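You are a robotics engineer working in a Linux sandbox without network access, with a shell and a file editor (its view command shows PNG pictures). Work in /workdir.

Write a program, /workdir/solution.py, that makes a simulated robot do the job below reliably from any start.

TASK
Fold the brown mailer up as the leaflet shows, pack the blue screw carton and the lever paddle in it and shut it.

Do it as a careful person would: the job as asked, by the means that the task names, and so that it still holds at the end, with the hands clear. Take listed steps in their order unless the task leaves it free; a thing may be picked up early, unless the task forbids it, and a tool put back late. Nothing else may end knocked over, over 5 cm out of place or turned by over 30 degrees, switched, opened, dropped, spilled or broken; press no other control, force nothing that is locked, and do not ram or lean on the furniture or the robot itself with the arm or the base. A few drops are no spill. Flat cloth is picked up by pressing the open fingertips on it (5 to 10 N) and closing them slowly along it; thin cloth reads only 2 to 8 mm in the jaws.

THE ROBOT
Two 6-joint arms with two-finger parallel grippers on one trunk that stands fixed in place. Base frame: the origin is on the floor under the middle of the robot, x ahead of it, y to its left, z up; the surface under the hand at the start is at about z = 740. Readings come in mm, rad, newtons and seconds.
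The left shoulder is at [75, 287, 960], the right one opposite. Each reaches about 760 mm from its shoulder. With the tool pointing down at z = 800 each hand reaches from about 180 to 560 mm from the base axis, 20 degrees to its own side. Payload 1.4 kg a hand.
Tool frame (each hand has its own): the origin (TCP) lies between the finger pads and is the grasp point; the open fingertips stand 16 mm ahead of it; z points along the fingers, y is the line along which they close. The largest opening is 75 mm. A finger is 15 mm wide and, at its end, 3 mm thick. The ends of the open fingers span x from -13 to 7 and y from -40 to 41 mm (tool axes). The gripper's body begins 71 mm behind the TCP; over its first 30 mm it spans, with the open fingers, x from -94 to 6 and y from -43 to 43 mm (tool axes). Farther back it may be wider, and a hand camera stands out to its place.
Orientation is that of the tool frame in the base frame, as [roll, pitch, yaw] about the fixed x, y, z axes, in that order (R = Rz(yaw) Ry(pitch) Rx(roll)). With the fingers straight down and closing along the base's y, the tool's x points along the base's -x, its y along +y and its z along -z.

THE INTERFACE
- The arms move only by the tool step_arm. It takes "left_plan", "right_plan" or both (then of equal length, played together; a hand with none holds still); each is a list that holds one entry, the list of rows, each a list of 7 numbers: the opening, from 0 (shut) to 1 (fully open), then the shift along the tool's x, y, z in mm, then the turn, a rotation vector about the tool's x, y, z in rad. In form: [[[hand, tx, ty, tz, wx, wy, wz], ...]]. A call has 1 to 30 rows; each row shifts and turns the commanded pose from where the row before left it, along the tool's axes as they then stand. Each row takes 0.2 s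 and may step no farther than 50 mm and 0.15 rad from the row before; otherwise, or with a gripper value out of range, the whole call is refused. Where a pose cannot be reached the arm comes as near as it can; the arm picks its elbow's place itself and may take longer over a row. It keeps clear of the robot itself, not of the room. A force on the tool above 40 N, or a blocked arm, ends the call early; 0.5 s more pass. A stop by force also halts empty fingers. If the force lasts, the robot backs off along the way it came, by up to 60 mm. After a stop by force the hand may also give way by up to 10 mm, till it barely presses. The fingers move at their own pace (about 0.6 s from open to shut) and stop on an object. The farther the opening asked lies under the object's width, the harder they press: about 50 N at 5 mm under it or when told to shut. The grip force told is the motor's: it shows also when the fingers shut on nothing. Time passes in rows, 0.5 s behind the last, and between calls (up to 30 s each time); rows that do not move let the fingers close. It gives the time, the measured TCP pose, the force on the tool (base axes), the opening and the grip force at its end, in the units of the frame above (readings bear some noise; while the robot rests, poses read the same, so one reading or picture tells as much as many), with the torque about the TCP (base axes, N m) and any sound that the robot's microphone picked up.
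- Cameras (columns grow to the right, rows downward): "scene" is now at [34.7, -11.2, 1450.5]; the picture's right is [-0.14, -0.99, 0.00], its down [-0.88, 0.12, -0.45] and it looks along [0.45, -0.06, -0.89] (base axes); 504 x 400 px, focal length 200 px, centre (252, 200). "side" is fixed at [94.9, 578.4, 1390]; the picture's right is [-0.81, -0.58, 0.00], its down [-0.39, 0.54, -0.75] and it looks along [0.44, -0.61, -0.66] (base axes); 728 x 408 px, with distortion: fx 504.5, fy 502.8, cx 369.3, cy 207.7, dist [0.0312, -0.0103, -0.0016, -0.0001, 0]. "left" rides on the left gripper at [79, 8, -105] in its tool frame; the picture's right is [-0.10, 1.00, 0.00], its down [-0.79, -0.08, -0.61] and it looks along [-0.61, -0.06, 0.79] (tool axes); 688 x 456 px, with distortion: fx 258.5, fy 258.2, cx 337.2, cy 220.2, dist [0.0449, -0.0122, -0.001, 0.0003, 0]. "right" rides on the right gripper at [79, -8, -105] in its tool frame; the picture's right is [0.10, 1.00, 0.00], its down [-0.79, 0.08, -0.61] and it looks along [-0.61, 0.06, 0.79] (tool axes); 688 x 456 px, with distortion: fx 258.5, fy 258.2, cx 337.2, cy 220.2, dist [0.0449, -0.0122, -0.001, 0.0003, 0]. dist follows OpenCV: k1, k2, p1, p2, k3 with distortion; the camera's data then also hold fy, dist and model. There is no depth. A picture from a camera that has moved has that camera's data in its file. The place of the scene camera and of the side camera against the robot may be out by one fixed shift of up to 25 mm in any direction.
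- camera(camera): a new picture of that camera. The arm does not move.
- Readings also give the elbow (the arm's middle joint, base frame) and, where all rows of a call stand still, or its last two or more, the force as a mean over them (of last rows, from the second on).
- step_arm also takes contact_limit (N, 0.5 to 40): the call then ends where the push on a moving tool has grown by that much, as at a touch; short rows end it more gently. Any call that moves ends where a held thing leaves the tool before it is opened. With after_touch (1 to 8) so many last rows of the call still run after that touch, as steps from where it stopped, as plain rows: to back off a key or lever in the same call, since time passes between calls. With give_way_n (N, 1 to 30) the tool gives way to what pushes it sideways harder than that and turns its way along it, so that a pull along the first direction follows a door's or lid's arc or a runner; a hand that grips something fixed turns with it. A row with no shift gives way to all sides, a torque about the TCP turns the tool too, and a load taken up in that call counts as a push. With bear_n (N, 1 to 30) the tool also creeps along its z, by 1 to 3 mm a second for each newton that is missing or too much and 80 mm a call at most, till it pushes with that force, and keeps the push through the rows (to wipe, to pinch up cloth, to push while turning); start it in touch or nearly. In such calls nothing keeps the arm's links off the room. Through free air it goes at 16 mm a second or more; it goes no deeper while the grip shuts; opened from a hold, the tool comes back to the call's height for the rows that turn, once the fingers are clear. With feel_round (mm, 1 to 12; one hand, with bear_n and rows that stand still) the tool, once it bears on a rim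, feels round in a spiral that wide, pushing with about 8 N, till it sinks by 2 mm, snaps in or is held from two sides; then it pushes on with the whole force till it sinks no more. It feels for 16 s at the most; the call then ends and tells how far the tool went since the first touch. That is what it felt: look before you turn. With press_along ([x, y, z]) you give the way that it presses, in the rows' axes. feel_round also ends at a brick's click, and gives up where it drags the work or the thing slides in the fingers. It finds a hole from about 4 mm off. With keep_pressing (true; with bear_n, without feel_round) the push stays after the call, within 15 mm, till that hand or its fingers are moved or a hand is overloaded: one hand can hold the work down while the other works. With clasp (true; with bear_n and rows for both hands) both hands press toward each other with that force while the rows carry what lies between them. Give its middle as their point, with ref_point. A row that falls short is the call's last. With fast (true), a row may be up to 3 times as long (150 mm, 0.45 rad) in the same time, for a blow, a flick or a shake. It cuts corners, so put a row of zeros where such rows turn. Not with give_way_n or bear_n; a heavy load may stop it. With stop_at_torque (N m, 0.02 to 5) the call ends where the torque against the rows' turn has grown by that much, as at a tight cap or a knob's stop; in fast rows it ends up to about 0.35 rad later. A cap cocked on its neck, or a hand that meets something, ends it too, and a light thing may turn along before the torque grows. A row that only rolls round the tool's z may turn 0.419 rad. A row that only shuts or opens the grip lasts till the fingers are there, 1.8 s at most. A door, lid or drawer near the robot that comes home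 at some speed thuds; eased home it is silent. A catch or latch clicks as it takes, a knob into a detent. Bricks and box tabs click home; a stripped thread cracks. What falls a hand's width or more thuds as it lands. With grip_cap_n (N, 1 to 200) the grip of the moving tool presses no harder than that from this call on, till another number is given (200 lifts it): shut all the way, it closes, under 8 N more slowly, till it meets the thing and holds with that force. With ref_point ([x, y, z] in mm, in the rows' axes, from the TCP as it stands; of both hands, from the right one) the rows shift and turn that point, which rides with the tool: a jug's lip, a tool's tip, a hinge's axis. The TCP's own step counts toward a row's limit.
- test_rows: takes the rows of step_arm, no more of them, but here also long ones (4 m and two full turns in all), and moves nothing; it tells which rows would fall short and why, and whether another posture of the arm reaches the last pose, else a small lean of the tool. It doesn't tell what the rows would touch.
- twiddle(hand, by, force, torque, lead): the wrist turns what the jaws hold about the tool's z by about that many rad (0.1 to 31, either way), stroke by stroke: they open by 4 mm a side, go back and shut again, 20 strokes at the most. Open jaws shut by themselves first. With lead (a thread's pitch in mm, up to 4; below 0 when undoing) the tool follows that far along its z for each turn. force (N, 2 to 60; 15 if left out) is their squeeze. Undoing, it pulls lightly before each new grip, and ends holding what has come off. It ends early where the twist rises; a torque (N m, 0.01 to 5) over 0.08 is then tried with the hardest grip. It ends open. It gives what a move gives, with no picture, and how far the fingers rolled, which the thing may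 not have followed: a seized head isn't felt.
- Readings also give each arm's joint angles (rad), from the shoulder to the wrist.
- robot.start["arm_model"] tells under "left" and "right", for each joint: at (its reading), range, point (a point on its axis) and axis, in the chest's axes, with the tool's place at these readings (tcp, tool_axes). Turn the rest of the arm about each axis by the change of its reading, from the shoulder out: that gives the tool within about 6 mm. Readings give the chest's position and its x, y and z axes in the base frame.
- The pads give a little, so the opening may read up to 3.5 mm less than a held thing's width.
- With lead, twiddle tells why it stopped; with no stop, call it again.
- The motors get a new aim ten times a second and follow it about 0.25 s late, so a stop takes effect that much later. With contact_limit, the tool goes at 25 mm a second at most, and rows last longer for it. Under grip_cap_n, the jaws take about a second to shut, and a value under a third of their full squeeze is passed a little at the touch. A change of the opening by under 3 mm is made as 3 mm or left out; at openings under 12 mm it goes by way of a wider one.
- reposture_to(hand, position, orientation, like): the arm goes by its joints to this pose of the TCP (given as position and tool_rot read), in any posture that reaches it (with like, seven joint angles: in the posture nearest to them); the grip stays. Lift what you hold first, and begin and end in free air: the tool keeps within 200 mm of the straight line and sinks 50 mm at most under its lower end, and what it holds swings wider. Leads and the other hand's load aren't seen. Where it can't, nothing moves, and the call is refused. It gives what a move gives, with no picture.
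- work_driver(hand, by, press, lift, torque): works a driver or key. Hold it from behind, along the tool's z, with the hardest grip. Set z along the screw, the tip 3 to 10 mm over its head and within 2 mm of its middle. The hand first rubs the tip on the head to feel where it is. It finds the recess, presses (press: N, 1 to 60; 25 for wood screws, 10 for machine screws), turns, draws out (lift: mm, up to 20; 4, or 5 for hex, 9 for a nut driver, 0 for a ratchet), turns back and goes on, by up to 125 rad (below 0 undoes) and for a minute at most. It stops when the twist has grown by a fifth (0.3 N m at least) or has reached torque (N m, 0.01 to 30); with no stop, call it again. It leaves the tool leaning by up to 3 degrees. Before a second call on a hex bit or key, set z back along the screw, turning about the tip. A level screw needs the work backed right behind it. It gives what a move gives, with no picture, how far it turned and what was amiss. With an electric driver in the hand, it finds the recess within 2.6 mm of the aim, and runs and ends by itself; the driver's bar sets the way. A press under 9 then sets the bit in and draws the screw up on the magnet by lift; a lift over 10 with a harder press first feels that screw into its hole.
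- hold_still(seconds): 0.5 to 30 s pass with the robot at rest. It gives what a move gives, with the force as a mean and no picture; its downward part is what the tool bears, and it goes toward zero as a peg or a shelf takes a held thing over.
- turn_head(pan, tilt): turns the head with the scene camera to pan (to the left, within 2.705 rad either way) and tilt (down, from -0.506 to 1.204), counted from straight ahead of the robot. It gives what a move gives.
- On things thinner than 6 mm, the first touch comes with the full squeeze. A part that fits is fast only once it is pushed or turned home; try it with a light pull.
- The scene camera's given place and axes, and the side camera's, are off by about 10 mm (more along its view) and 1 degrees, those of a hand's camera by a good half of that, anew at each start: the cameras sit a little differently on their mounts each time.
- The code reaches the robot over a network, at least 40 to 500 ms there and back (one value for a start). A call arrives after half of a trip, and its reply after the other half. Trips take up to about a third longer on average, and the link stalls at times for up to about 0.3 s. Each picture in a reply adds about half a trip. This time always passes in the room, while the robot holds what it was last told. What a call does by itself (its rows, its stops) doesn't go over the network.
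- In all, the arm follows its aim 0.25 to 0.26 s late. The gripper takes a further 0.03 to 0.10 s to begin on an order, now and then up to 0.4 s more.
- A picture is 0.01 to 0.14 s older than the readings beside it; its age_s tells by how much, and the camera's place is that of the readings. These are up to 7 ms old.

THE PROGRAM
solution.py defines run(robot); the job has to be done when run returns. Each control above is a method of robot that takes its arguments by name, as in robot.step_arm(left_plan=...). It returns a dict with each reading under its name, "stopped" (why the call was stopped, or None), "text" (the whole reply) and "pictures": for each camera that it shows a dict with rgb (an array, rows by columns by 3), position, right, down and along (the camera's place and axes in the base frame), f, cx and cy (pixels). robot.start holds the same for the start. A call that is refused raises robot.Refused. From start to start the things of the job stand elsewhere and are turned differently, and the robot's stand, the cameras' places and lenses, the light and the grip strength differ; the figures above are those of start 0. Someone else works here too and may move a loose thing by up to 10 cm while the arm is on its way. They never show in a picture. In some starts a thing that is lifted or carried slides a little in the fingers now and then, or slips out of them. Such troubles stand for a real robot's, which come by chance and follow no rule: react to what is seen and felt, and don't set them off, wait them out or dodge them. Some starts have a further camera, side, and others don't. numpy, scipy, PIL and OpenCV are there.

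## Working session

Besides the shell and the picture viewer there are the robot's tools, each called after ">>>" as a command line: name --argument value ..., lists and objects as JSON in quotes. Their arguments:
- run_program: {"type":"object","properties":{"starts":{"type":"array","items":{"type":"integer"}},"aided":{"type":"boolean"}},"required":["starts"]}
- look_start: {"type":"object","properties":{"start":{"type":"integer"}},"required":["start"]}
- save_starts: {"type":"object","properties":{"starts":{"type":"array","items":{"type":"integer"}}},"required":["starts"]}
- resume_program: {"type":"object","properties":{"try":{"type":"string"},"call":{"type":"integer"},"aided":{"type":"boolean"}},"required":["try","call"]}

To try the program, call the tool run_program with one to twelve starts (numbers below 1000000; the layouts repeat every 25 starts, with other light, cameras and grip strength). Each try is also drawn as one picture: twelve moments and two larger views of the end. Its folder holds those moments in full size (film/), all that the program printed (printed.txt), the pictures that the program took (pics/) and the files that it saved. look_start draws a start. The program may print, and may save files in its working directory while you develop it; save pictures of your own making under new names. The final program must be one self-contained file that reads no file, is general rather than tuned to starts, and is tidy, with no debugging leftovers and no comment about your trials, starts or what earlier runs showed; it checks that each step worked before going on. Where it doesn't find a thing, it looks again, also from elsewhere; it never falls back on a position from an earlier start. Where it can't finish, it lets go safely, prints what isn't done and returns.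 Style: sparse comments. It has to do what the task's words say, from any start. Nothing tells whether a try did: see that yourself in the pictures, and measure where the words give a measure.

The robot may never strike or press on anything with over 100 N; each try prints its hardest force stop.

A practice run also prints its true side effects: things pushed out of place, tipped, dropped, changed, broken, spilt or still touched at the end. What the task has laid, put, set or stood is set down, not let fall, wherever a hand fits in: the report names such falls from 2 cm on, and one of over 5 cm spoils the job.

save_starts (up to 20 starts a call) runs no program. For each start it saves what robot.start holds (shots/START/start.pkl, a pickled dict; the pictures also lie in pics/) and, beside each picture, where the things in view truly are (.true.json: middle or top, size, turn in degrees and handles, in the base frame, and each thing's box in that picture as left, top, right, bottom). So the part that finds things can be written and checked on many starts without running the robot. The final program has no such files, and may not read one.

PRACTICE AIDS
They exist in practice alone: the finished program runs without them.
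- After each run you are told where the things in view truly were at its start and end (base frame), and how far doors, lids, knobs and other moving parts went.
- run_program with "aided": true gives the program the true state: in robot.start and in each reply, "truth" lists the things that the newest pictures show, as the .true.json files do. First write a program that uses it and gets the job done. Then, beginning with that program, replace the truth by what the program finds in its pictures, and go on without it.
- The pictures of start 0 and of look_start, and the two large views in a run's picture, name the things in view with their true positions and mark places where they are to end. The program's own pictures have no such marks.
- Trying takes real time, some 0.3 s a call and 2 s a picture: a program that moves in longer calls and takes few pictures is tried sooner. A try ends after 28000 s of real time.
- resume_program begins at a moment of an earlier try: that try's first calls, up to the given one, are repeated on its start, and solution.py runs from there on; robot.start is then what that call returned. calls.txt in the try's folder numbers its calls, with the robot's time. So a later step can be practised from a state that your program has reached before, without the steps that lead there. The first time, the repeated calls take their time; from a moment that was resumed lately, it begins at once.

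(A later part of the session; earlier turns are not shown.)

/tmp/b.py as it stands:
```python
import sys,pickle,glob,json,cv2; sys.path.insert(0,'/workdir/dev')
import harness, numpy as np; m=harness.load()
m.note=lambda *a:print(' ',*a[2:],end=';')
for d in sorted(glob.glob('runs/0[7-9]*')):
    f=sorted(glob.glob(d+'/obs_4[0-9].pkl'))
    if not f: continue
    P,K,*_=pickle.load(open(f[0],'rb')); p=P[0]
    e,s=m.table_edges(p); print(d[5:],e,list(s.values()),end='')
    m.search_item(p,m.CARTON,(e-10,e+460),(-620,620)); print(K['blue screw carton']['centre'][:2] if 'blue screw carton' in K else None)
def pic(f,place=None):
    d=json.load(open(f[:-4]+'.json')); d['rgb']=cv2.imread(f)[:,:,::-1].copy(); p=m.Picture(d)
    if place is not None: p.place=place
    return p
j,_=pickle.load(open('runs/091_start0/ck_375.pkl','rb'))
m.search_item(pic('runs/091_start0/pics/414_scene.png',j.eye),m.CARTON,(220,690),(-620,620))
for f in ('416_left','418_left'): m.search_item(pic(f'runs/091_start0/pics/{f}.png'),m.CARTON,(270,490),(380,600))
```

```bash
cd /workdir; for a in "97_3 10-10" "97_13 11-11" "97_7 11-11"; do echo "--- $a"; python b.py $a 150 | grep -E "over|#[0-9]+ in |press|pinched side|FAILED|heard" | head -24; done
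```

```text
--- 97_3 10-10
#305 over | box -0 0 0 | Rfe=90 Rinner=76 Router=90 Rrim=15 | tip -18 28 67 off -5 -2 1 F -7 12 -7 o50 g0
#306 in | box -1 0 0 | Rinner=123 | tip -24 36 26 off -9 3 5 F -6 9 -13 o50 g1
#307 press 12 0 0 50 200 | box -1 0 0 |  | tip -23 35 24 off 1 -1 0 F -3 5 -21 o50 g0
#308 press 16 0 0 66 200 | box -1 0 0 | Rinner=111 Router=81 Rrim=12 | tip -19 34 23 off 4 -0 2 F -1 3 -26 o66 g2
#309 press 20 4 0 66 200 | box -1 0 0 |  | tip -20 35 23 off -1 0 2 F -10 10 -29 o67 g2
#310 press 23 11 0 66 200 | box -1 0 0 | Router=83 | tip -22 35 23 off 1 0 3 F -17 11 -32 o67 g6
#311 press 23 11 0 66 200 | box -1 0 0 | Rbe=93 Rfe=93 Rinner=98 Router=90 Rrim=18 | tip -34 35 24 off -10 0 4 F -11 8 -30 o67 g5
#312 press 20 5 4 50 200 | box -1 0 0 | Rbe=90 Rfe=90 Rinner=117 Rrim=2 | tip -26 33 20 off 8 -3 -2 F -2 1 -29 o61 g54
#315 pinched side wall | box -3 -6 -1 tilt 3 | back=81 Rbe=86 Rfe=86 Rinner=106 Router=66 Rrim=7 | tip 88 30 25 off -2 -1 0 F 8 -6 7 o64 g54
FAILED roll the right side the jaws missed the side wall
#333 over | box -1 0 -1 | Rfe=88 Rinner=97 Router=84 Rrim=9 | tip -16 23 60 off -4 -7 -6 F -5 11 -6 o50 g0
#334 in | box -1 0 0 | Rinner=127 Router=88 Rrim=11 | tip -21 32 25 off -6 -1 4 F -4 11 -14 o50 g1
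#335 press 12 0 0 50 200 | box -1 0 0 |  | tip -21 31 23 off -0 -1 1 F -1 6 -22 o51 g2
#336 press 16 0 0 66 200 | box -1 0 0 | Rinner=110 Router=80 Rrim=13 | tip -20 31 22 off 2 -0 1 F 2 2 -25 o66 g2
#337 press 20 4 0 66 200 | box -1 0 0 | Rrim=15 | tip -20 31 22 off 1 0 2 F -8 9 -28 o66 g2
#338 press 23 11 0 66 200 | box -1 0 0 | Rbe=93 Rfe=91 Rinner=103 Router=90 Rrim=17 | tip -34 31 22 off -12 -0 3 F -10 8 -30 o66 g4
#339 press 23 11 0 66 200 | box -1 0 0 | Rinner=101 Rrim=20 | tip -34 31 22 off 2 0 2 F -16 9 -32 o67 g6
#340 press 20 5 4 50 200 | box -2 0 0 | Rbe=91 Rinner=122 Rrim=4 | tip -24 28 19 off 10 -3 -0 F -3 2 -30 o59 g48
#343 pinched side wall | box -5 -2 -1 tilt 2 | back=81 Rbe=88 Rfe=86 Rinner=105 Router=66 Rrim=9 | tip 85 31 24 off -5 -0 1 F 9 -8 7 o64 g54
FAILED roll the right side the jaws missed the side wall
#361 over | box -1 0 -0 | Rfe=88 Rinner=98 Router=81 Rrim=9 | tip -14 25 60 off -1 -5 -5 F -6 14 -6 o51 g1
#362 in | box 0 4 3 | Lbe=85 Rbe=89 Rinner=127 Router=88 Rrim=11 | tip -21 41 27 off -6 8 6 F -3 7 -10 o50 g0
#363 press 12 0 0 50 200 | box 0 4 3 | Rinner=126 Rrim=13 | tip -22 39 25 off -1 -2 0 F -1 4 -21 o51 g1
#364 press 16 0 0 66 200 | box 0 4 3 | Rinner=107 Router=79 | tip -17 38 22 off 4 -0 0 F -1 3 -24 o67 g2
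--- 97_13 11-11
#304 pinched side wall | box -0 -1 -1 | front=89 | tip 89 4 37 off -1 4 7 F -1 0 -9 o9 g28
#329 over | box 13 11 -5 | Lbe=91 Lfe=90 Linner=16 Louter=90 Lrim=9 | tip 11 -36 66 off 24 -6 1 F -14 -15 -12 o49 g0
#330 in | box 26 32 -15 | Linner=23 Lrim=27 | tip -8 -69 72 off 7 -36 51 F -13 -17 -24 o49 g0
#331 press 12 0 0 50 200 | box 26 32 -15 |  | tip -5 -70 72 off 3 -0 2 F -2 -4 -20 o50 g0
#332 press 16 0 0 66 200 | box 26 32 -15 | Lrim=30 | tip 2 -70 71 off 7 -0 1 F -5 -7 -21 o65 g0
#333 press 20 4 0 66 200 | box 26 32 -15 | Lrim=32 | tip 2 -68 66 off 1 2 -2 F -5 -4 -23 o65 g0
#334 press 23 11 0 66 200 | box 26 33 -15 | Linner=16 Lrim=49 | tip -2 -68 66 off -2 -0 2 F -15 -11 -25 o65 g0
#335 press 23 11 0 66 200 | box 26 33 -15 | Lrim=55 | tip -2 -67 65 off 2 1 2 F -14 -11 -24 o65 g0
#336 press 20 5 4 50 200 | box 26 33 -15 | Lrim=53 | tip -4 -66 61 off -2 1 -1 F 0 -3 -21 o51 g0
#338 pinched side wall | box 23 15 -6 | Lfe=88 Louter=78 Lrim=30 | tip -90 35 67 off 0 4 1 F -3 -1 8 o0 g39
FAILED roll the left side the jaws missed the side wall
#347 pinched side wall | box -2 1 -1 tilt 1 |  | tip 88 4 37 off -1 4 7 F -5 4 -8 o9 g23
#355 over | box 1 -2 0 | Lfe=90 Linner=33 Louter=90 Lrim=61 | tip -16 -26 61 off -3 4 -5 F -6 -9 -5 o50 g1
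#356 in | box 1 -2 0 | Linner=47 Lrim=99 | tip -16 -29 18 off -1 4 -3 F -8 -9 -10 o51 g2
#357 press 12 0 0 50 200 | box 1 -2 0 |  | tip -15 -29 16 off 1 0 1 F -4 -7 -21 o51 g2
#358 press 16 0 0 66 200 | box 1 -2 0 | Lbe=89 Linner=34 Louter=88 | tip -20 -28 16 off -5 1 2 F 0 -6 -24 o66 g2
#359 press 20 4 0 66 200 | box 1 -2 0 |  | tip -22 -28 14 off -1 -0 1 F -9 -8 -28 o66 g3
#360 press 23 11 0 66 200 | box 1 -2 0 | Lbe=91 Linner=30 Louter=90 | tip -27 -27 14 off -2 1 2 F -18 -10 -32 o67 g7
#361 press 23 11 0 66 200 | box 1 -2 0 |  | tip -26 -27 13 off 3 -0 2 F -20 -10 -31 o67 g7
#362 press 20 5 4 50 200 | box 1 -2 0 | Linner=45 | tip -17 -27 14 off 9 -0 4 F -5 -5 -32 o51 g4
  [ 363 heard : click, click ]
#368 pinched side wall | box 2 -1 0 | Lbe=90 Linner=99 Lrim=81 | tip -92 33 18 off -2 2 0 F -4 -5 5 o9 g50
#369 press 23 5 3 0 2 | box 2 -1 0 | Linner=91 Lrim=90 | tip -0 -28 10 off 1 5 -5 F -3 -4 -29 o10 g5
--- 97_7 11-11
#291 pinched side wall | box 0 -1 -0 | front=88 | tip 89 -3 26 off -1 -3 -4 F -3 5 -6 o9 g35
#314 over | box 1 -1 -0 | Lbe=90 Lfe=90 Linner=56 Louter=90 Lrim=24 | tip -19 -33 71 off -6 -3 5 F -7 -8 -4 o51 g0
#315 in | box 1 -1 -0 | Linner=118 Louter=87 Lrim=20 | tip -21 -31 21 off -6 2 0 F -7 -8 -9 o50 g1
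#316 press 12 0 0 50 200 | box 1 -1 -0 |  | tip -20 -31 20 off 1 0 1 F -3 -5 -19 o50 g1
#317 press 16 0 0 66 200 | box 1 -1 -0 | Lbe=88 Lfe=88 Linner=100 Louter=77 | tip -16 -29 17 off 5 1 -0 F 2 -1 -22 o67 g2
#318 press 20 4 0 66 200 | box 1 -1 -0 |  | tip -15 -30 16 off 1 -0 2 F -9 -7 -25 o67 g4
#319 press 23 11 0 66 200 | box 1 -1 -0 | Lbe=90 Lfe=90 Linner=101 Louter=90 Lrim=13 | tip -34 -31 20 off -17 -1 6 F -9 -6 -26 o67 g3
#320 press 23 11 0 66 200 | box 1 -1 -0 | Linner=93 Lrim=24 | tip -35 -31 19 off 1 -0 2 F -14 -5 -27 o67 g6
#321 press 20 5 4 50 200 | box 2 -1 -0 | Linner=118 Louter=84 Lrim=11 | tip -18 -28 14 off 18 3 -2 F -2 1 -27 o60 g58
#323 pinched side wall | box 1 -0 -0 | Lbe=88 Lfe=88 Linner=98 Louter=70 | tip -85 35 22 off 5 4 3 F -9 -6 7 o64 g59
FAILED roll the left side the jaws missed the side wall
#332 pinched side wall | box -2 -1 -0 |  | tip 88 -0 27 off -1 -0 -3 F -1 -1 -5 o9 g39
#339 over | box 1 -1 0 | Lfe=89 Linner=85 Louter=85 | tip -16 -25 62 off -3 5 -4 F -7 -8 -4 o50 g0
#340 in | box 1 -1 0 | Linner=118 Louter=87 Lrim=20 | tip -20 -28 20 off -5 5 -1 F -9 -9 -11 o50 g1
#341 press 12 0 0 50 200 | box 1 -1 0 |  | tip -20 -27 18 off -1 1 1 F -5 -6 -18 o50 g1
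#342 press 16 0 0 66 200 | box 1 -1 0 | Linner=99 Louter=77 | tip -14 -27 16 off 6 1 -0 F 1 -0 -22 o67 g1
#343 press 20 4 0 66 200 | box 1 -1 0 | Lrim=22 | tip -15 -27 16 off 0 -0 2 F -9 -8 -25 o67 g3
#344 press 23 11 0 66 200 | box 1 -1 0 | Lbe=90 Louter=90 Lrim=15 | tip -35 -28 19 off -17 -1 6 F -9 -7 -27 o67 g2
#345 press 23 11 0 66 200 | box 1 -1 0 | Linner=95 Lrim=27 | tip -35 -28 18 off 2 -0 1 F -14 -5 -26 o67 g5
#346 press 20 5 4 50 200 | box 3 -1 0 | Linner=106 Lrim=39 | tip -24 -27 16 off 11 1 0 F -1 -1 -27 o49 g3
#352 pinched side wall | box 3 -1 0 | Linner=123 Lrim=56 | tip -90 34 21 off 1 3 1 F -6 -7 8 o8 g53
#353 press 8 0 0 0 2 | box 3 -1 0 | Linner=120 Lrim=59 | tip -5 -32 17 off -1 2 0 F 1 -1 -14 o9 g6
#354 press 16 2 2 0 2 | box 3 -1 0 | Linner=115 Lrim=65 | tip -5 -31 15 off -1 1 -0 F 0 -3 -21 o9 g5
#355 press 23 5 3 0 2 | box 3 -1 0 | Linner=106 Lrim=74 | tip -4 -27 9 off 1 4 -3 F -0 -2 -28 o9 g6
```

```bash
cd /workdir; ls; wc -l dev/*.py; cat full.py
```

```text
b.py
build.py
built.py
chk.sh
dev
dev_076
dev_078
dev_085
dev_094
dry.py
exp_latch.py
full.py
geo.py
l.sh
l2.sh
last.sh
pics
runs
shots
solution.py
start0
summ.py
v
    14 dev/an1.py
    15 dev/an10.py
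    18 dev/an11.py
    32 dev/an12.py
    26 dev/an13.py
    13 dev/an14.py
     8 dev/an15.py
    17 dev/an16.py
    10 dev/an17.py
     9 dev/an2.py
    13 dev/an20.py
    12 dev/an21.py
    16 dev/an3.py
    28 dev/an4.py
    21 dev/an5.py
    11 dev/an6.py
    23 dev/an7.py
     9 dev/an8.py
    27 dev/an9.py
    76 dev/base0.py
    16 dev/cam0.py
    42 dev/coll.py
    14 dev/coll0.py
    41 dev/coll1.py
    14 dev/coll2.py
     6 dev/ed.py
    27 dev/expA.py
    55 dev/fit0.py
   122 dev/harness.py
    18 dev/items.py
    17 dev/ov.py
   476 dev/p1_core.py
   327 dev/p2_see.py
   124 dev/p3_scout.py
   159 dev/p4_hands.py
   812 dev/p5_job.py
    38 dev/plan.py
    14 dev/reach.py
    17 dev/reach2.py
    19 dev/reach3.py
    28 dev/reach4.py
    16 dev/reach5.py
    15 dev/run_part.py
    11 dev/sheetv.py
    16 dev/t1.py
    13 dev/views.py
  2855 total
import sys; sys.path.insert(0,'/workdir/dev')
from harness import *
m=load(); globals().update({k:v for k,v in m.__dict__.items() if k[0]!='_'})
@guard
def run(robot):
    j=begin(robot,m); go(j)
```

```bash
cd /workdir; cat dev/p5_job.py
```

```text
# ---------------------------------------------------------------- front and back walls

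class Walls(Hands):
    lifts = 0

    def turned(self, side):
        """Where the mailer lies while its long walls are folded: the lid toward that side."""
        return flat(max(370, self.edge + 62), -80 * side, -90 + 85 * side)

    def square(self):
        """Where the mailer lies for the rest of the job: the lid away from the robot."""
        return flat(max(396, self.edge + 70), 0, -90)

    def lid_side(self):
        return 1 if wrap(yaw_of(self.box) + 90) > 0 else -1

    def front_forks(self, pitches):
        return [(arm, Fork(arm, self.hinge("front", along), way, pitch))
                for pitch in pitches for along in (-28, 28, -60, 60) for arm in self.arms for way in (1, -1)]

    def lifters(self):
        """The hands and forks that can lift the front wall where it lies."""
        for arm, fork in self.front_forks((0, 8, 16)):
            poses = raised(fork(-5, 3, 0, 75), 95), fork(-12, 3, -3, 60), fork(5, 3, 46, 75), fork(-12, 3, 46, 20)
            if fork.force > 24 and all(map(arm.reaches, poses)) and arm.strength(fork(0, 3, 42, 62)) > 18:
                yield arm, fork

    def strokes(self, goal):
        """Ways to push the blank by its edge, best first: the fingertip's track and where the blank ends."""
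        found, limit = [], max(self.edge + 430, apply(self.box, EDGE_POINTS)[:, 0].max() + 3)
        items = np.array([place[:3, 3] for place in self.places.values()])
        for x, y, way, s, skew in ((*edge, s, skew) for edge in PUSH_EDGES for s in (1, -1) for skew in (-25, 0, 25)):
            point, inward = np.array([s * x, y, 0]), about(UP, way)[0] * [s, -1, 0]
            force, lever = about(UP, skew) @ inward, point - BALANCE
            spin = np.cross(lever, force) / GYRATION ** 2
            scale = 10 / np.linalg.norm(force + np.cross(spin, lever))
            step = pose(BALANCE) @ pose(force * scale, turn(spin * scale)) @ pose(-BALANCE)
            box, track = self.box, [apply(self.box, point - d * inward) for d in (17, 10, 3)]
            for _ in range(16):
                box = box @ step
                outline = apply(box, EDGE_POINTS[::3])
                track = track + [apply(box, point - 3 * inward)]
                if outline[:, 0].max() > limit or np.linalg.norm(outline[:, None] - items, axis=-1).min() < 50:
                    break
                if min(spot[0] for spot in track) > self.edge + 30 and apply(box, BALANCE)[0] > self.edge + 60:
                    found.append((moved(box, goal) + 80 * gap(box, goal)[1], track, box))
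        return [stroke[1:] for stroke in sorted(found, key=lambda stroke: stroke[0])]

    def shove(self, goal):
        """Slides the flat blank toward goal with one fingertip on the table behind its edge."""
        for track, box in self.strokes(goal):
            arm, way = self.arm_at(np.sign(track[0][1] + track[-1][1])), unit(track[-1] - track[0])
            tries = (pose(R=about(UP, arm.bearing(track[0])) @ facing(0, lean)) for lean in (0, 10, 20, 30))
            T = next((T for T in tries if T[:3, 2] @ way < 0.15 and all(
                arm.reaches(pose(spot) @ T) for spot in (track[0] + 70 * UP, track[-1], track[-1] + 70 * UP))), None)
            if T is not None:
                break
        else:
            raise Failed("no hand can move the mailer")
        path = [pose(spot - 3 * UP) @ T for spot in track]
        note('shove', arm.name, apply(inv(self.box), track[2]), track[0], track[-1], T[:3, 2], '->', box[:2, 3], wrap(yaw_of(box) + 90))
        self.travel({arm: raised(path[0], 70)}, grips={arm: [0]})
        if self.observe() < 6:
            self.move({arm: raised(path[0], 10)}, step=18, free=False, exact=2)
            self.follow({arm: [raised(path[0], h) for h in (7, 4, 1, 0)]}, push={arm: [down(f) for f in (0, 2, 5, 8)]})
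            self.follow({arm: path}, push={arm: 4 * way - 8 * UP})
            dbg('shoved', arm, None)
            self.box = box
        self.rise(arm)
        self.park(arm)
        self.observe()

    def draw_near(self):
        """Moves the blank until a hand can lift its front wall."""
        s = self.lid_side()
        if not any(self.lifters()):
            self.shove(flat(max(390, self.edge + 75), 65 * s, -90 + s * np.clip(s * wrap(yaw_of(self.box) + 90), 58, 95)))
        return any(self.lifters())

    def stand_front(self):
        """Lifts the front wall far enough to serve as a handle."""
        angle = self.angles.get("front", 0)
        if angle < HANDLE and self.draw_near():
            self.slack.add("front")
            choices = list(self.lifters())
            self.lifts += 1
            self.lift(*choices[(self.lifts - 1) % len(choices)], 64.9, (32, 42, 40, 38) if angle < 15 else (42, 38))
            self.park()
            self.angles["front"] = 38
            self.observe({"front": 25})
        return self.angles.get("front", 0) >= HANDLE

    def astride_front(self, fork, width):
        """Where jaws of this width have the leaning front wall between them."""
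        rest = np.radians(min(self.angles["front"], 90))
        depth = min(65 * np.sin(rest) - 12, 36)
        angle = max(rest, np.arctan2(depth, width - CARD))
        z, play = 20 * np.sin(rest) + 45 * np.sin(angle) - depth, width - CARD - depth / np.tan(angle)
        return fork(z / np.tan(angle) - CARD / 2 - min(0.6 * play, 20), z, 0, width)

    def take_front(self, arm, fork):
        """Closes the jaws round the front wall and follows it up as they stand it upright."""
        widths, start = np.r_[67:20:-8, 20:2:-4], self.astride_front(fork, 75)
        over_lid = [arm.above(start, h) for h in (250, 170) if "lid" in self.slack]
        self.travel({arm: over_lid + [raised(start, 75)]}, grips={arm: [1]}, grip_cap_n=200)
        self.move({arm: start}, step=18, free=False)
        dbg('astride', arm, fork.frame)
        self.follow({arm: [self.astride_front(fork, w) for w in widths]}, grips={arm: widths / 75}, grip_cap_n=40, rest=0)
        self.pinch(arm, 40, "front wall")
        self.angles["front"] = max(self.angles["front"], 44)

    def bring(self, goal):
        """Slides the mailer toward goal by its front wall, as far as one grip allows."""
        if not self.stand_front():
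            return False
        angle = np.radians(max(self.angles["front"], 44))
        recoil = pose([0, 11 / np.tan(angle) + 28 * np.cos(angle), 0])
        count = 2 + int(max(gap(self.box, goal)[0] / 22, gap(self.box, goal)[1] / 0.09))
        way = [between(self.box, goal @ inv(recoil), k / count) for k in range(count + 1)]
        best = (0,)
        for arm, fork in self.front_forks((20, 8, 30)):
            grip = inv(self.box) @ fork(-CARD / 2, 33, 0, CARD)
            if best[0] <= count and all(arm.reaches(raised(self.astride_front(fork, 75), h)) for h in (0, 75)):
                reach = next((k for k, B in enumerate(way) if not arm.reaches(raised(B @ grip, 56))), count + 1)
                best = max(best, (reach, arm, fork), key=lambda c: c[0])
        if best[0] < 2:
            raise Failed("no hand can move the mailer")
        reach, arm, fork = best
        note('bring', arm.name, reach, count + 1, fork.pitch, fork.way)
        self.take_front(arm, fork)
        grip = inv(self.box) @ fork(-CARD / 2, apply(inv(fork.frame), arm.tip()[:3, 3])[2], 0, CARD)
        self.follow({arm: [raised(B @ grip, 3) for B in way[:reach]] + [way[reach - 1] @ grip]}, rest=2)
        dbg('brought', arm, None)
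        self.box = way[reach - 1] @ recoil
        self.let_go(arm, 0.7, 80)
        self.park(arm)
        self.observe({"front": 15})
        return moved(self.box, goal) < 25

    def turn_sideways(self):
        return self.bring(self.turned(self.lid_side()))

    def turn_square(self):
        return self.bring(self.square())

    def lift_tuck(self):
        s = self.lid_side()
        arm = self.arm_at(s)
        self.slack.add("tuck")
        self.lift(arm, Fork(arm, self.hinge("tuck", -20 * s), -s), 58.4, (35, 38))
        self.angles["tuck"] = 25
        return True

    def raise_back(self):
        """A finger goes in under the tuck flap, swings lid and back wall over and flattens the wall on the floor."""
        s = self.lid_side()
        arm, holder = self.arm_at(s), self.arm_at(-s)
        self.hold(holder, self.slant([-10 * s, -20, 4], 0, 24, -90 * s))
        self.observe()

        def finger(y, z, lean):
            return self.slant([-10 * s, y, z], 180, lean, -90 * s)

        crease, low, steep = self.hinge("back"), finger(0, 0, 55)[:3, :3], finger(0, 0, 48)[:3, :3]
        self.travel({arm: finger(315, 75, 55)}, grips={arm: [0]})
        self.move({arm: finger(305, 6, 55)}, step=15, free=False)
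        self.move({arm: finger(270, 5, 55)}, step=8, free=False)
        self.slack |= {"back", "lid", ("back ear", 1), ("back ear", -1)}
        arc = [(10 * s, *station) for station in BACK_ARC]
        self.sweep(arm, crease, arc[:9], low, 3)
        dbg('up', arm, crease)
        self.sweep(arm, crease, arc[8:], [low] + [steep] * 3, 4.8, step=8)
        self.flatten(arm, crease)
        self.sweep(arm, crease, [(10 * s, 150, 55), (10 * s, 60, 55)], steep, 0)
        self.release(holder, 90)
        self.move({arm: [finger(200, 50, 48), arm.above(finger(240, 0, 20), 230)]}, step=35)
        self.park()
        self.angles.update({"back": 80, "lid": -28, ("back ear", 1): -34, ("back ear", -1): -34})
        self.observe({"back": 25, "lid": 20, "tuck": 15, ("back ear", 1): 15, ("back ear", -1): 15})
        return self.angles["back"] > 72

    def raise_front(self):
        s = self.lid_side()
        arm, holder = self.arm_at(-s), self.arm_at(s)
        spot, start = self.at(-55 * s, 22, 4, -90 * s, 10), self.slant([40 * s, -135, 35], 0, 52, -90 * s)
        self.travel({holder: [holder.above(spot, h) for h in (250, 170, 100)]})
        self.hold(holder, spot)
        self.travel({arm: raised(start, 70)}, grips={arm: [0]})
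        self.move({arm: start}, step=20)
        crease, orient = self.hinge("front"), start[:3, :3]
        self.slack |= {("front ear", 1), ("front ear", -1)}
        self.sweep(arm, crease, [(40 * s, 24, 78), (40 * s, 36, 58), (40 * s, 100, 56)], orient, 3.5)
        self.sweep(arm, crease, [(40 * s, 100, 56), (40 * s, 150, 56)], orient, 4.5)
        self.flatten(arm, crease)
        self.sweep(arm, crease, [(40 * s, 160, 56), (40 * s, 75, 58), (40 * s, 60, 90)], orient, 0)
        self.release(holder, 90)
        self.move({holder: holder.above(spot, 250)})
        self.park()
        self.angles.update({"front": 85, ("front ear", 1): -34, ("front ear", -1): -34})
        self.observe({"front": 20, "back": 8, "lid": 8, ("front ear", 1): 15, ("front ear", -1): 15})
        return self.angles["front"] > 74


# Where the blank's right half can be pushed: a point on its edge and the way into the card.
PUSH_EDGES = [(200, 52.5, -90), (200, -52.5, 90), (227.5, 0, 180), (141, -86, 180), (141, 86, 180), (50, -121.4, 90), (108, -118, 90),
              (138, 187, 180), (116, 211.5, -109), (77, 256, 180), (35, 289.5, -90)]
BALANCE, GYRATION = np.array([0, 57, 0]), 145
HANDLE = 26  # degrees from which the jaws get round the front wall


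# The finger's way round the back wall's crease: angle and radius.
BACK_ARC = [(1, 213), (8, 205), (20, 196), (32, 188), (48, 178), (66, 165), (76, 110), (82, 60), (100, 52), (125, 55), (140, 55), (165, 55)]


# ---------------------------------------------------------------- ears and side walls

class Sides(Walls):
    def steady(self, arm):
        """One hand pins the floor on its own side, clear of walls and lid."""
        s = -arm.side
        T = self.slant([s * 30, -19, 4], s * 60, 28, s * 22)
        self.travel({arm: [raised(arm.goal, max(0, TABLE + 110 - arm.goal[2, 3])), raised(T, 110)]}, grips={arm: [0]})
        self.hold(arm, T)

    def fold_ear(self, arm, s):
        """Swings a back ear flat against its wall; s is 1 on the right."""
        x, z = np.array([s, 0, 0]), np.array([0, -1, 0])
        crease = self.box @ pose([s * 90, HALF_DEPTH, CARD / 2], about([1, 0, 0], -BACK_SAG) @ np.c_[x, np.cross(z, x), z])
        for k, (retreat, path) in enumerate(EAR_PATHS):
            stations = [(s * height, angle, radius) for height, angle, radius, *_ in path]
            poses = [arm.eased(pose(apply(crease, about([0, -1, 0], angle) @ [radius, along, 0]),
                                    self.slant([0, 0, 0], s * azimuth, lean, s * heading)[:3, :3]))
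                     for (along, angle, radius), (*_, azimuth, lean, heading) in zip(stations, path)]
            turns = [T[:3, :3] for T in poses]
            outside = pose(poses[0][:3, 3] + self.box[:3, :3] @ [s * 50, 0, 0], turns[0])
            if k == 0:
                self.travel({arm: arm.above(outside, 85)}, grips={arm: [0]})
            self.move({arm: [arm.above(outside, 40), poses[0]]}, step=22)
            dbg('start', arm, crease)
            self.sweep(arm, crease, stations, turns, 0.8, step=9, rest=2)
            dbg('end', arm, crease)
            if retreat:
                back = [(along, angle, radius + 6) for along, angle, radius in stations[:-retreat - 1:-1]]
                self.sweep(arm, crease, back, turns[:-retreat - 1:-1], 0, step=20, rest=0)
            self.follow({arm: [arm.tip() @ pose([0, 0, -d]) for d in (12, 35, 65)]}, rest=0)
        dbg('back', arm, crease)

    def turn_ear(self, arm, s):
        """Takes a front ear between the nearly shut jaws, turns it in beyond square and leaves it square."""
        def fork(angle, radius, pitch, aside=0, height=41, sag=6):
            wall = self.box @ pose([s * 90, -HALF_DEPTH, CARD / 2], about([1, 0, 0], sag) @ about(UP, 90 - s * (90 - angle)))
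            return wall @ pose([radius, s * aside, height], facing(0, pitch))

        start = fork(12, 24, -16, -24, sag=2)
        self.travel({arm: raised(start, 55)}, grips={arm: [0.72]})
        self.move({arm: start}, step=18, free=False, exact=3)
        dbg('start', arm, None)
        path = [fork(12, r, -16, aside, sag=3) for r, aside in ((27, -21), (30, -17), (33, -12), (35, -7), (36, -4))]
        self.follow({arm: path}, grips={arm: [0.6, 0.45, 0.3, 0.16, 0.06]}, rest=2)
        dbg('caught', arm, None)
        pitch = lambda angle: np.interp(angle, (12, 60, 110, 158), (-16, 4, 18, 24))
        self.follow({arm: [fork(a, 36 + a / 27, pitch(a)) for a in np.linspace(12, 163, 21)]}, rest=2)
        dbg('turned', arm, None)
        self.follow({arm: [fork(a, 40, 22, sag=sag) for a, sag in zip(np.linspace(148, 96, 6), np.linspace(6, 0, 6))]})
        self.pinch(arm, 14, "front ear")
        self.follow({arm: [arm.tip()]}, grips={arm: [0.3]})
        self.rise(arm, height=70)

    def right_wall(self, arm, f, sag):
        """Takes the front or back wall by the ear on this hand's side and turns it upright."""
        s = -arm.side
        hinge = self.box @ pose([0, f * HALF_DEPTH, CARD / 2])
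< truncated lines 275-521 >
...nge(min(460, self.sides[side] - 65), 250, -20)]
        spot = next(P for P in sorted(spots, key=lambda P: (-min(room(P), 75), np.hypot(P[0, 3] - 400, abs(P[1, 3]) - 460))) if handy(P, 0))
        arm, grip = self.pick(item, place, PLAIN + SLANTED)
        goals = [spot @ pose(R=about(UP, a)) @ grip for a in range(0, 360, 15)]
        goal = min(filter(arm.reaches, goals), key=lambda G: abs(yaw_of(G @ inv(pose(R=facing())))))
        self.put(arm, goal, [raised(goal, 28)])
        return handy(self.find_item(item), 50)

    def pack(self, item):
        least = self.empty.setdefault(item.name, self.filled()) + 450
        if self.filled() < least:
            place = self.find_item(item)
            if gap(place, self.box)[0] < 70:
                return True
            arm, grip = self.pick(item, place, PLAIN)
            slot = min((pose([item.slot, 13, CARD], about(UP, a)) @ grip for a in (90, -90)),
                       key=lambda G: gap(self.box @ G, self.at(0, 0, 0))[1])

            def beside(distance, height):
                return self.box @ pose([-arm.side * distance, -10, height], slot[:3, :3])

            # The hand turns well away from the standing lid.
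            outward = max(0, 330 - arm.side * (arm.goal[1, 3] - self.box[1, 3]))
            self.carry(arm, [arm.near(pose([0, arm.side * outward, 18]) @ arm.goal), beside(320, 28)])
            self.observe()
            self.put(arm, self.box @ slot, [beside(200, 28), beside(200, 90), raised(self.box @ slot, 85)])
            self.park(arm)
            self.observe()
        return self.filled() > least

    def filled(self):
        """How much of the mailer's floor is covered by something other than card (mm²)."""
        x, y = self.box[:2, 3]
        view = TopView(self.scene(), TABLE + 18, (x - 100, x + 100), (y - 100, y + 100), 2)
        inside = np.all(np.abs(apply(inv(self.box), view.points)[..., :2]) < (76, 48), -1)
        area = 4 * (inside & (view.tone < -0.25)).sum()
        note('filled', area)
        return area


PLAIN = [(0, pitch, roll) for pitch in (30, 20) for roll in (0, 6, 12)]
SLANTED = [(0, 8, 12), (15, 32, 12), (0, 42, 12), (15, 42, 15), (30, 42, 15), (0, 0, 0), (0, -15, 0), (0, -15, 12)]


# ---------------------------------------------------------------- the lid

class Job(Packer):
    def wing_fork(self, arm, along, pitch):
        s = -arm.side
        return Fork(arm, self.hinge(("wing", s), s * along), s, pitch)

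    def take_lid(self, arm):
        """Pinches the lid and its flat wing from the side, which stands the lid upright."""
        self.angles["lid"] = 0
        fork = self.wing_fork(arm, -28, -20)
        self.travel({arm: arm.near(fork(76, 16, -90, 75, along=10))}, grips={arm: [1]}, grip_cap_n=200)
        self.move({arm: fork(-17, 16, -90, 75)}, step=18, exact=2.5)
        dbg('astride', arm, fork.frame)
        widths = (66, 57, 48, 39, 30, 21, 12)
        self.follow({arm: [fork(-17, min(16, w / 2), -90, w) for w in widths]}, grips={arm: [w / 75 for w in widths]}, rest=0)
        self.pinch(arm, 30, "lid")
        self.slide(arm, self.square())
        arm.grasp = inv(self.lid()) @ arm.tip()

    def lid(self, angle=None):
        return self.box @ folded(self.angles if angle is None else {"back": 90, "lid": angle})["lid"]

    def swing_lid(self, arms, angle, weight=8):
        """Turns the lid to this angle by the hands that hold it."""
        steps = np.linspace(self.angles["lid"], angle, 3 + int(abs(angle - self.angles["lid"]) / 6))[1:]
        self.follow({arm: [self.lid(a) @ arm.grasp for a in steps] for arm in arms}, push={arm: down(weight) for arm in arms}, rest=2)
        self.angles = {**self.angles, "lid": angle}
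        dbg('swung', arms[0], None)

    def fold_flap(self, arm, crease, start, end, stiffness, wing=None):
        """One finger pushes a flap of the lid round its crease, while the other passes behind the lid."""
        def station(angle, radius, width=56, push=1.0):
            c, s = np.cos(np.radians(angle)), np.sin(np.radians(angle))
            force = push * np.clip(20 + angle, 0, 29 + 0.4 * angle) * stiffness / radius
            return radius * c, radius * s, np.interp(angle, (0, 100), (-78, -90)), width, crease.pitch, 0, -s * force, c * force

        angle, radius, push = start - 26, 47, 1.0
        first = station(angle, radius, push=0)
        outside = crease(first[0] + 34, *first[1:4])
        self.travel({arm: [arm.near(outside @ pose([0, 0, -30])), outside]}, grips={arm: [56 / 75]}, grip_cap_n=200)
        self.move({arm: crease(*first[:4])}, step=18, exact=2.5)
        for _ in range(9):
            goal = min(angle + 34, end)
            self.trace([crease], [station(angle, radius, push=push), station(goal, np.interp(goal, (0, 120), (46, 36)), push=push)], step=9)
            if wing:  # the mailer twists under the push
                self.angles[wing], local = goal, inv(self.box) @ crease.frame
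                self.observe({wing: 15})
                crease.frame = self.box @ local
            u, _, z = apply(inv(crease.frame), arm.tip()[:3, 3]) + [0, 0, 28]
            before, angle, radius = angle, np.degrees(np.arctan2(z, u)), np.hypot(u, z)
            dbg(f'arc {angle:.0f} {radius:.0f} {push:.1f}', arm, crease.frame)
            push += 0.4 * (angle < before + 16)
            if goal == end and angle > end - 12:
                return station(angle, radius)
        raise Failed("a flap of the lid does not fold")

    def fold_tuck(self, arm):
        crease = Fork(arm, self.hinge("tuck", -25), 1, 20)
        self.fold_flap(arm, crease, 22, 118, 2.5)
        self.leave_flap(arm, crease, 56)

    def fold_wing(self, arm, along):
        """Folds this hand's wing well in and keeps it between the jaws, against the lid."""
        crease = self.wing_fork(arm, along, -17)
        self.flatten_wings([crease], self.fold_flap(arm, crease, 0, 118, 1.7, ("wing", -arm.side)))

    def flatten_wings(self, forks, *stations):
        self.trace(forks, [*stations, (-21, 28, -90, 31, -17, 0, -1.5, -1), (-24, 16, -90, 18, -17, 0, -1, 0),
                           (-24, 7, -90, 9, -17, 0, 0, 0)], step=8)
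        for fork in forks:
            self.pinch(fork.arm, 22, "folded wing", 3.3, 12)
            fork.arm.grasp = inv(self.lid()) @ fork.arm.goal
            self.angles["wing", -fork.arm.side] = 172

    def leave_wing(self, arm, width=30):
        self.leave_flap(arm, self.wing_fork(arm, 0, -17), width)
        self.angles["wing", -arm.side] = WING_REST

    def take_wings(self):
        """Takes the lid again by both folded wings at once, so that the two pushes cancel."""
        self.angles.update({("wing", 1): WING_REST, ("wing", -1): WING_REST})
        self.observe({"lid": 15, "tuck": 10})
        forks, start = [self.wing_fork(arm, 4, -17) for arm in self.arms], (50, 27, -90, 50, -17, 0, 0, 0)
        self.travel({fork.arm: [fork.arm.near(fork(u, *start[1:6])) for u in (90, 50)] for fork in forks},
                    grips={arm: [50 / 75] for arm in self.arms}, grip_cap_n=200)
        dbg('beside', self.left, forks[0].frame)
        self.flatten_wings(forks, start, (0, 27, -90, 50, -17, 0, -1, 0), (-14, 28, -90, 44, -17, 0, -2.5, -0.5))
        self.bear(self.left, 8)
        self.leave_wing(self.right)
        self.park(self.right)

    def ridge(self, arm, elevation):
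        return Fork(arm, self.lid(90 - elevation) @ CREASES["tuck"][0] @ pose([0, -30, 0]), 1, 15)

    def shut_lid(self, arm, holder):
        """Leads the tuck flap in behind the front wall and presses the lid home."""
        crease = self.ridge(arm, 47)
        T = crease(*RIDGE[0][:6])
        self.travel({arm: [arm.near(arm.goal @ pose([0, 0, -30])), arm.eased(self.slant([150, 0, 200], 70, 45, 90)), arm.near(T @ pose([0, 0, -35]))]},
                    grips={arm: [RIDGE[0][3] / 75]}, grip_cap_n=200)
        self.move({arm: T}, step=15, exact=2)
        dbg('astride', arm, crease.frame)
        self.trace([crease], RIDGE[:3], step=8)
        dbg('ridge', arm, crease.frame)
        self.trace([crease], RIDGE[2:], step=8, rest=2)
        dbg('ridge', arm, crease.frame)
        elevations = [e for e in range(44, 24, -3) if holder.reaches(self.lid(90 - e) @ holder.grasp)] or [47]
        forks = [self.ridge(arm, e) for e in elevations]
        self.follow({arm: [fork(*RIDGE[-1][:6]) for fork in forks], holder: [self.lid(90 - e) @ holder.grasp for e in elevations]},
                    push={arm: [-4 * fork.frame[:3, 0] - 1.5 * UP for fork in forks], holder: -4 * UP})
        self.angles["lid"] = 90 - elevations[-1]
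        dbg(f'lowered {elevations[-1]}', holder, None)
        self.leave_wing(holder, 17)
        self.travel({holder: [holder.near(holder.goal @ pose([0, 0, -30])), self.parked(holder)]})
        dbg('holder gone', arm, None)
        self.follow({arm: [self.ridge(arm, e)(*RIDGE[-1][:6]) for e in range(elevations[-1] - 2, 17, -3)]}, push={arm: down(2.5)})
        dbg('entered', arm, None)
        T = arm.tip()
        finger = np.array([0, np.sign(T[:3, 1] @ self.box[:3, 1]), 0])
        spot, upright = apply(T, finger * arm.opening / 2), self.at(0, 0, 0, 90, 15, -6)

        def on_finger(rows):
            path, pushes = [], []
            for place, width, share, weight in rows:
                R = between(T, upright, share)[:3, :3]
                force = -weight * (UP + 0.3 * (place[2] > TABLE + 72) * self.box[:3, 1])
                path.append(pose(place - R @ finger * width / 2, R))
                pushes.append(np.r_[force, np.cross(R @ finger * width / 2, force)])
            self.follow({arm: path}, push={arm: pushes}, grips={arm: [row[1] / 75 for row in rows]})
            dbg(f'on finger {np.round(apply(inv(self.box), apply(arm.tip(), finger * arm.opening / 2)))} {np.round(apply(inv(self.box), place))}', arm, None)

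        on_finger([(spot, w, share, 3.5) for w, share in ((38, 0.12), (41, 0.27), (44, 0.42), (47, 0.56))])
        on_finger([(spot, w, share, 3.5) for w, share in ((52, 0.7), (58, 0.85), (64, 1), (70, 1))])
        home = spot - 4 * self.box[:3, 1] + (TABLE + 70 - spot[2]) * UP
        on_finger([(spot + (home - spot) * t, 70, 1, 5 + 3 * t) for t in (0.25, 0.5, 0.75, 1)])
        for force in (10, 18):
            T = raised(arm.tip(), -2)
            self.follow({arm: [T]}, push={arm: np.r_[-force * UP, np.cross(T[:3, :3] @ finger * 35, -force * UP)]}, rest=2)
            dbg('press', arm, None)
        self.release(arm, 70)

    def leave_flap(self, arm, fork, width=30):
        arm.press = 0
        T = arm.tip()
        self.follow({arm: [T] * 3}, grips={arm: [arm.grip, width / 75]}, grip_cap_n=200)
        self.follow({arm: [pose(T[:3, 3] + d * fork.frame[:3, 0], T[:3, :3]) for d in (6, 14, 24, 36, 50, 70)]})
        dbg('left', arm, fork.frame)

    def fold_lid_flaps(self):
        """Leaves the lid half shut in the left hand, with tuck flap and wings folded."""
        left, right = self.arms
        again = self.angles.get(("wing", -1), 0) > 100
        if again:
            self.take_wings()
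        else:
            self.take_lid(left)
        self.swing_lid([left], 25)
        left.press = 10
        self.observe()
        self.fold_tuck(right)
        self.move({right: right.eased(self.slant([170, 20, 200], 80, 45, 90))})
        self.angles["tuck"] = 65
        if not again:
            self.swing_lid([left], -4)
            self.bear(left, 14)
            self.observe()
            self.fold_wing(right, -18)
            self.bear(right, 14)
            self.leave_flap(left, self.wing_fork(left, -28, -20))
            self.observe()
            self.fold_wing(left, 4)
            self.leave_wing(right)
        self.slide(left, flat(475, 0, -93))  # nearer, the wrist could not follow the lid down
        self.observe()
        self.swing_lid([left], 43, 6)
        self.observe()
        return True

    def lid_angle(self):
        """Measures the lid from the side, where a gap shows best."""
        arm = self.right
        self.travel({arm: [arm.above(arm.goal, 200), arm.eased(self.at(300, -30, 160, 70, 30))]}, grips={arm: [1]})
        self.observe({"lid": 12, "tuck": 10}, [arm])
        return self.angles["lid"]

    def close(self):
        arm = self.right
        if self.angles["lid"] < 72:
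            if self.left.opening > 12:
                self.fold_lid_flaps()
            self.shut_lid(arm, self.left)
            self.angles.update({"lid": 88, "tuck": 88})
        else:
            self.hold(arm, self.at(0, -30, 68, 0, 15), 20)
            self.release(arm, 70)
        shut = self.lid_angle() > 85.5
        self.park()
        return shut

    def let_all_go(self):
        self.put_back()
        for arm in sorted(self.arms, key=lambda arm: arm.press):
            self.let_go(arm, min(1, arm.opening / 75 + 0.4), 110)
        self.park()

    def ensure(self, what, step, *arguments):
        """Does a step again until it tells that it has worked."""
        for _ in range(5):
            mark(self, what)
            try:
                if step(*arguments):
                    return
            except Failed as error:
                note('FAILED', what, error)
                self.let_all_go()
                if self.eye is not None:
                    self.observe(dict.fromkeys(self.slack, 15))
        raise Failed(f"could not {what}")

    def steps(self):
        """The job in its order: what each step is called, what does it, and with what."""
        items = (CARTON, PADDLE)
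        make_room = [(f"move the {item.name} aside", self.clear_away, item) for item in items] + [("move the mailer within reach", self.draw_near)]
        return [
            ("find the flat mailer", self.find_blank),
            ("calibrate the arms", self.calibrate),
            *make_room * 2,
            ("lift the front wall", self.stand_front),
            ("turn the mailer sideways", self.turn_sideways),
            ("lift the tuck flap", self.lift_tuck),
            ("raise the back wall", self.raise_back),
            ("raise the front wall", self.raise_front),
            ("turn the mailer square", self.turn_square),
            *((f"fold the {arm.name} ears", self.fold_ears, arm) for arm in self.arms),
            ("roll the right side", self.close_right),
            ("roll the left side", self.close_left),
            *((f"pack the {item.name}", self.pack, item) for item in items),
            ("fold the wings and the tuck flap", self.fold_lid_flaps),
            ("shut the lid", self.close),
        ]


WING_REST = 103  # degrees that a wing springs back to once it has been folded flat

# The same for the front fingertip round the tuck flap's crease, with the other fingertip ending on the lid.
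RIDGE = [(32, 33, -136, 60, 15, 0, 0, 0), (16, 42, -136, 64, 15, 0, -1, 0.5), (1, 42, -134, 61, 15, 0, -3, 0),
         (-12, 38, -129, 50, 15, 0, -4.5, -0.5), (-22, 31, -123, 38, 15, 0, -4.5, 0.5)]
```

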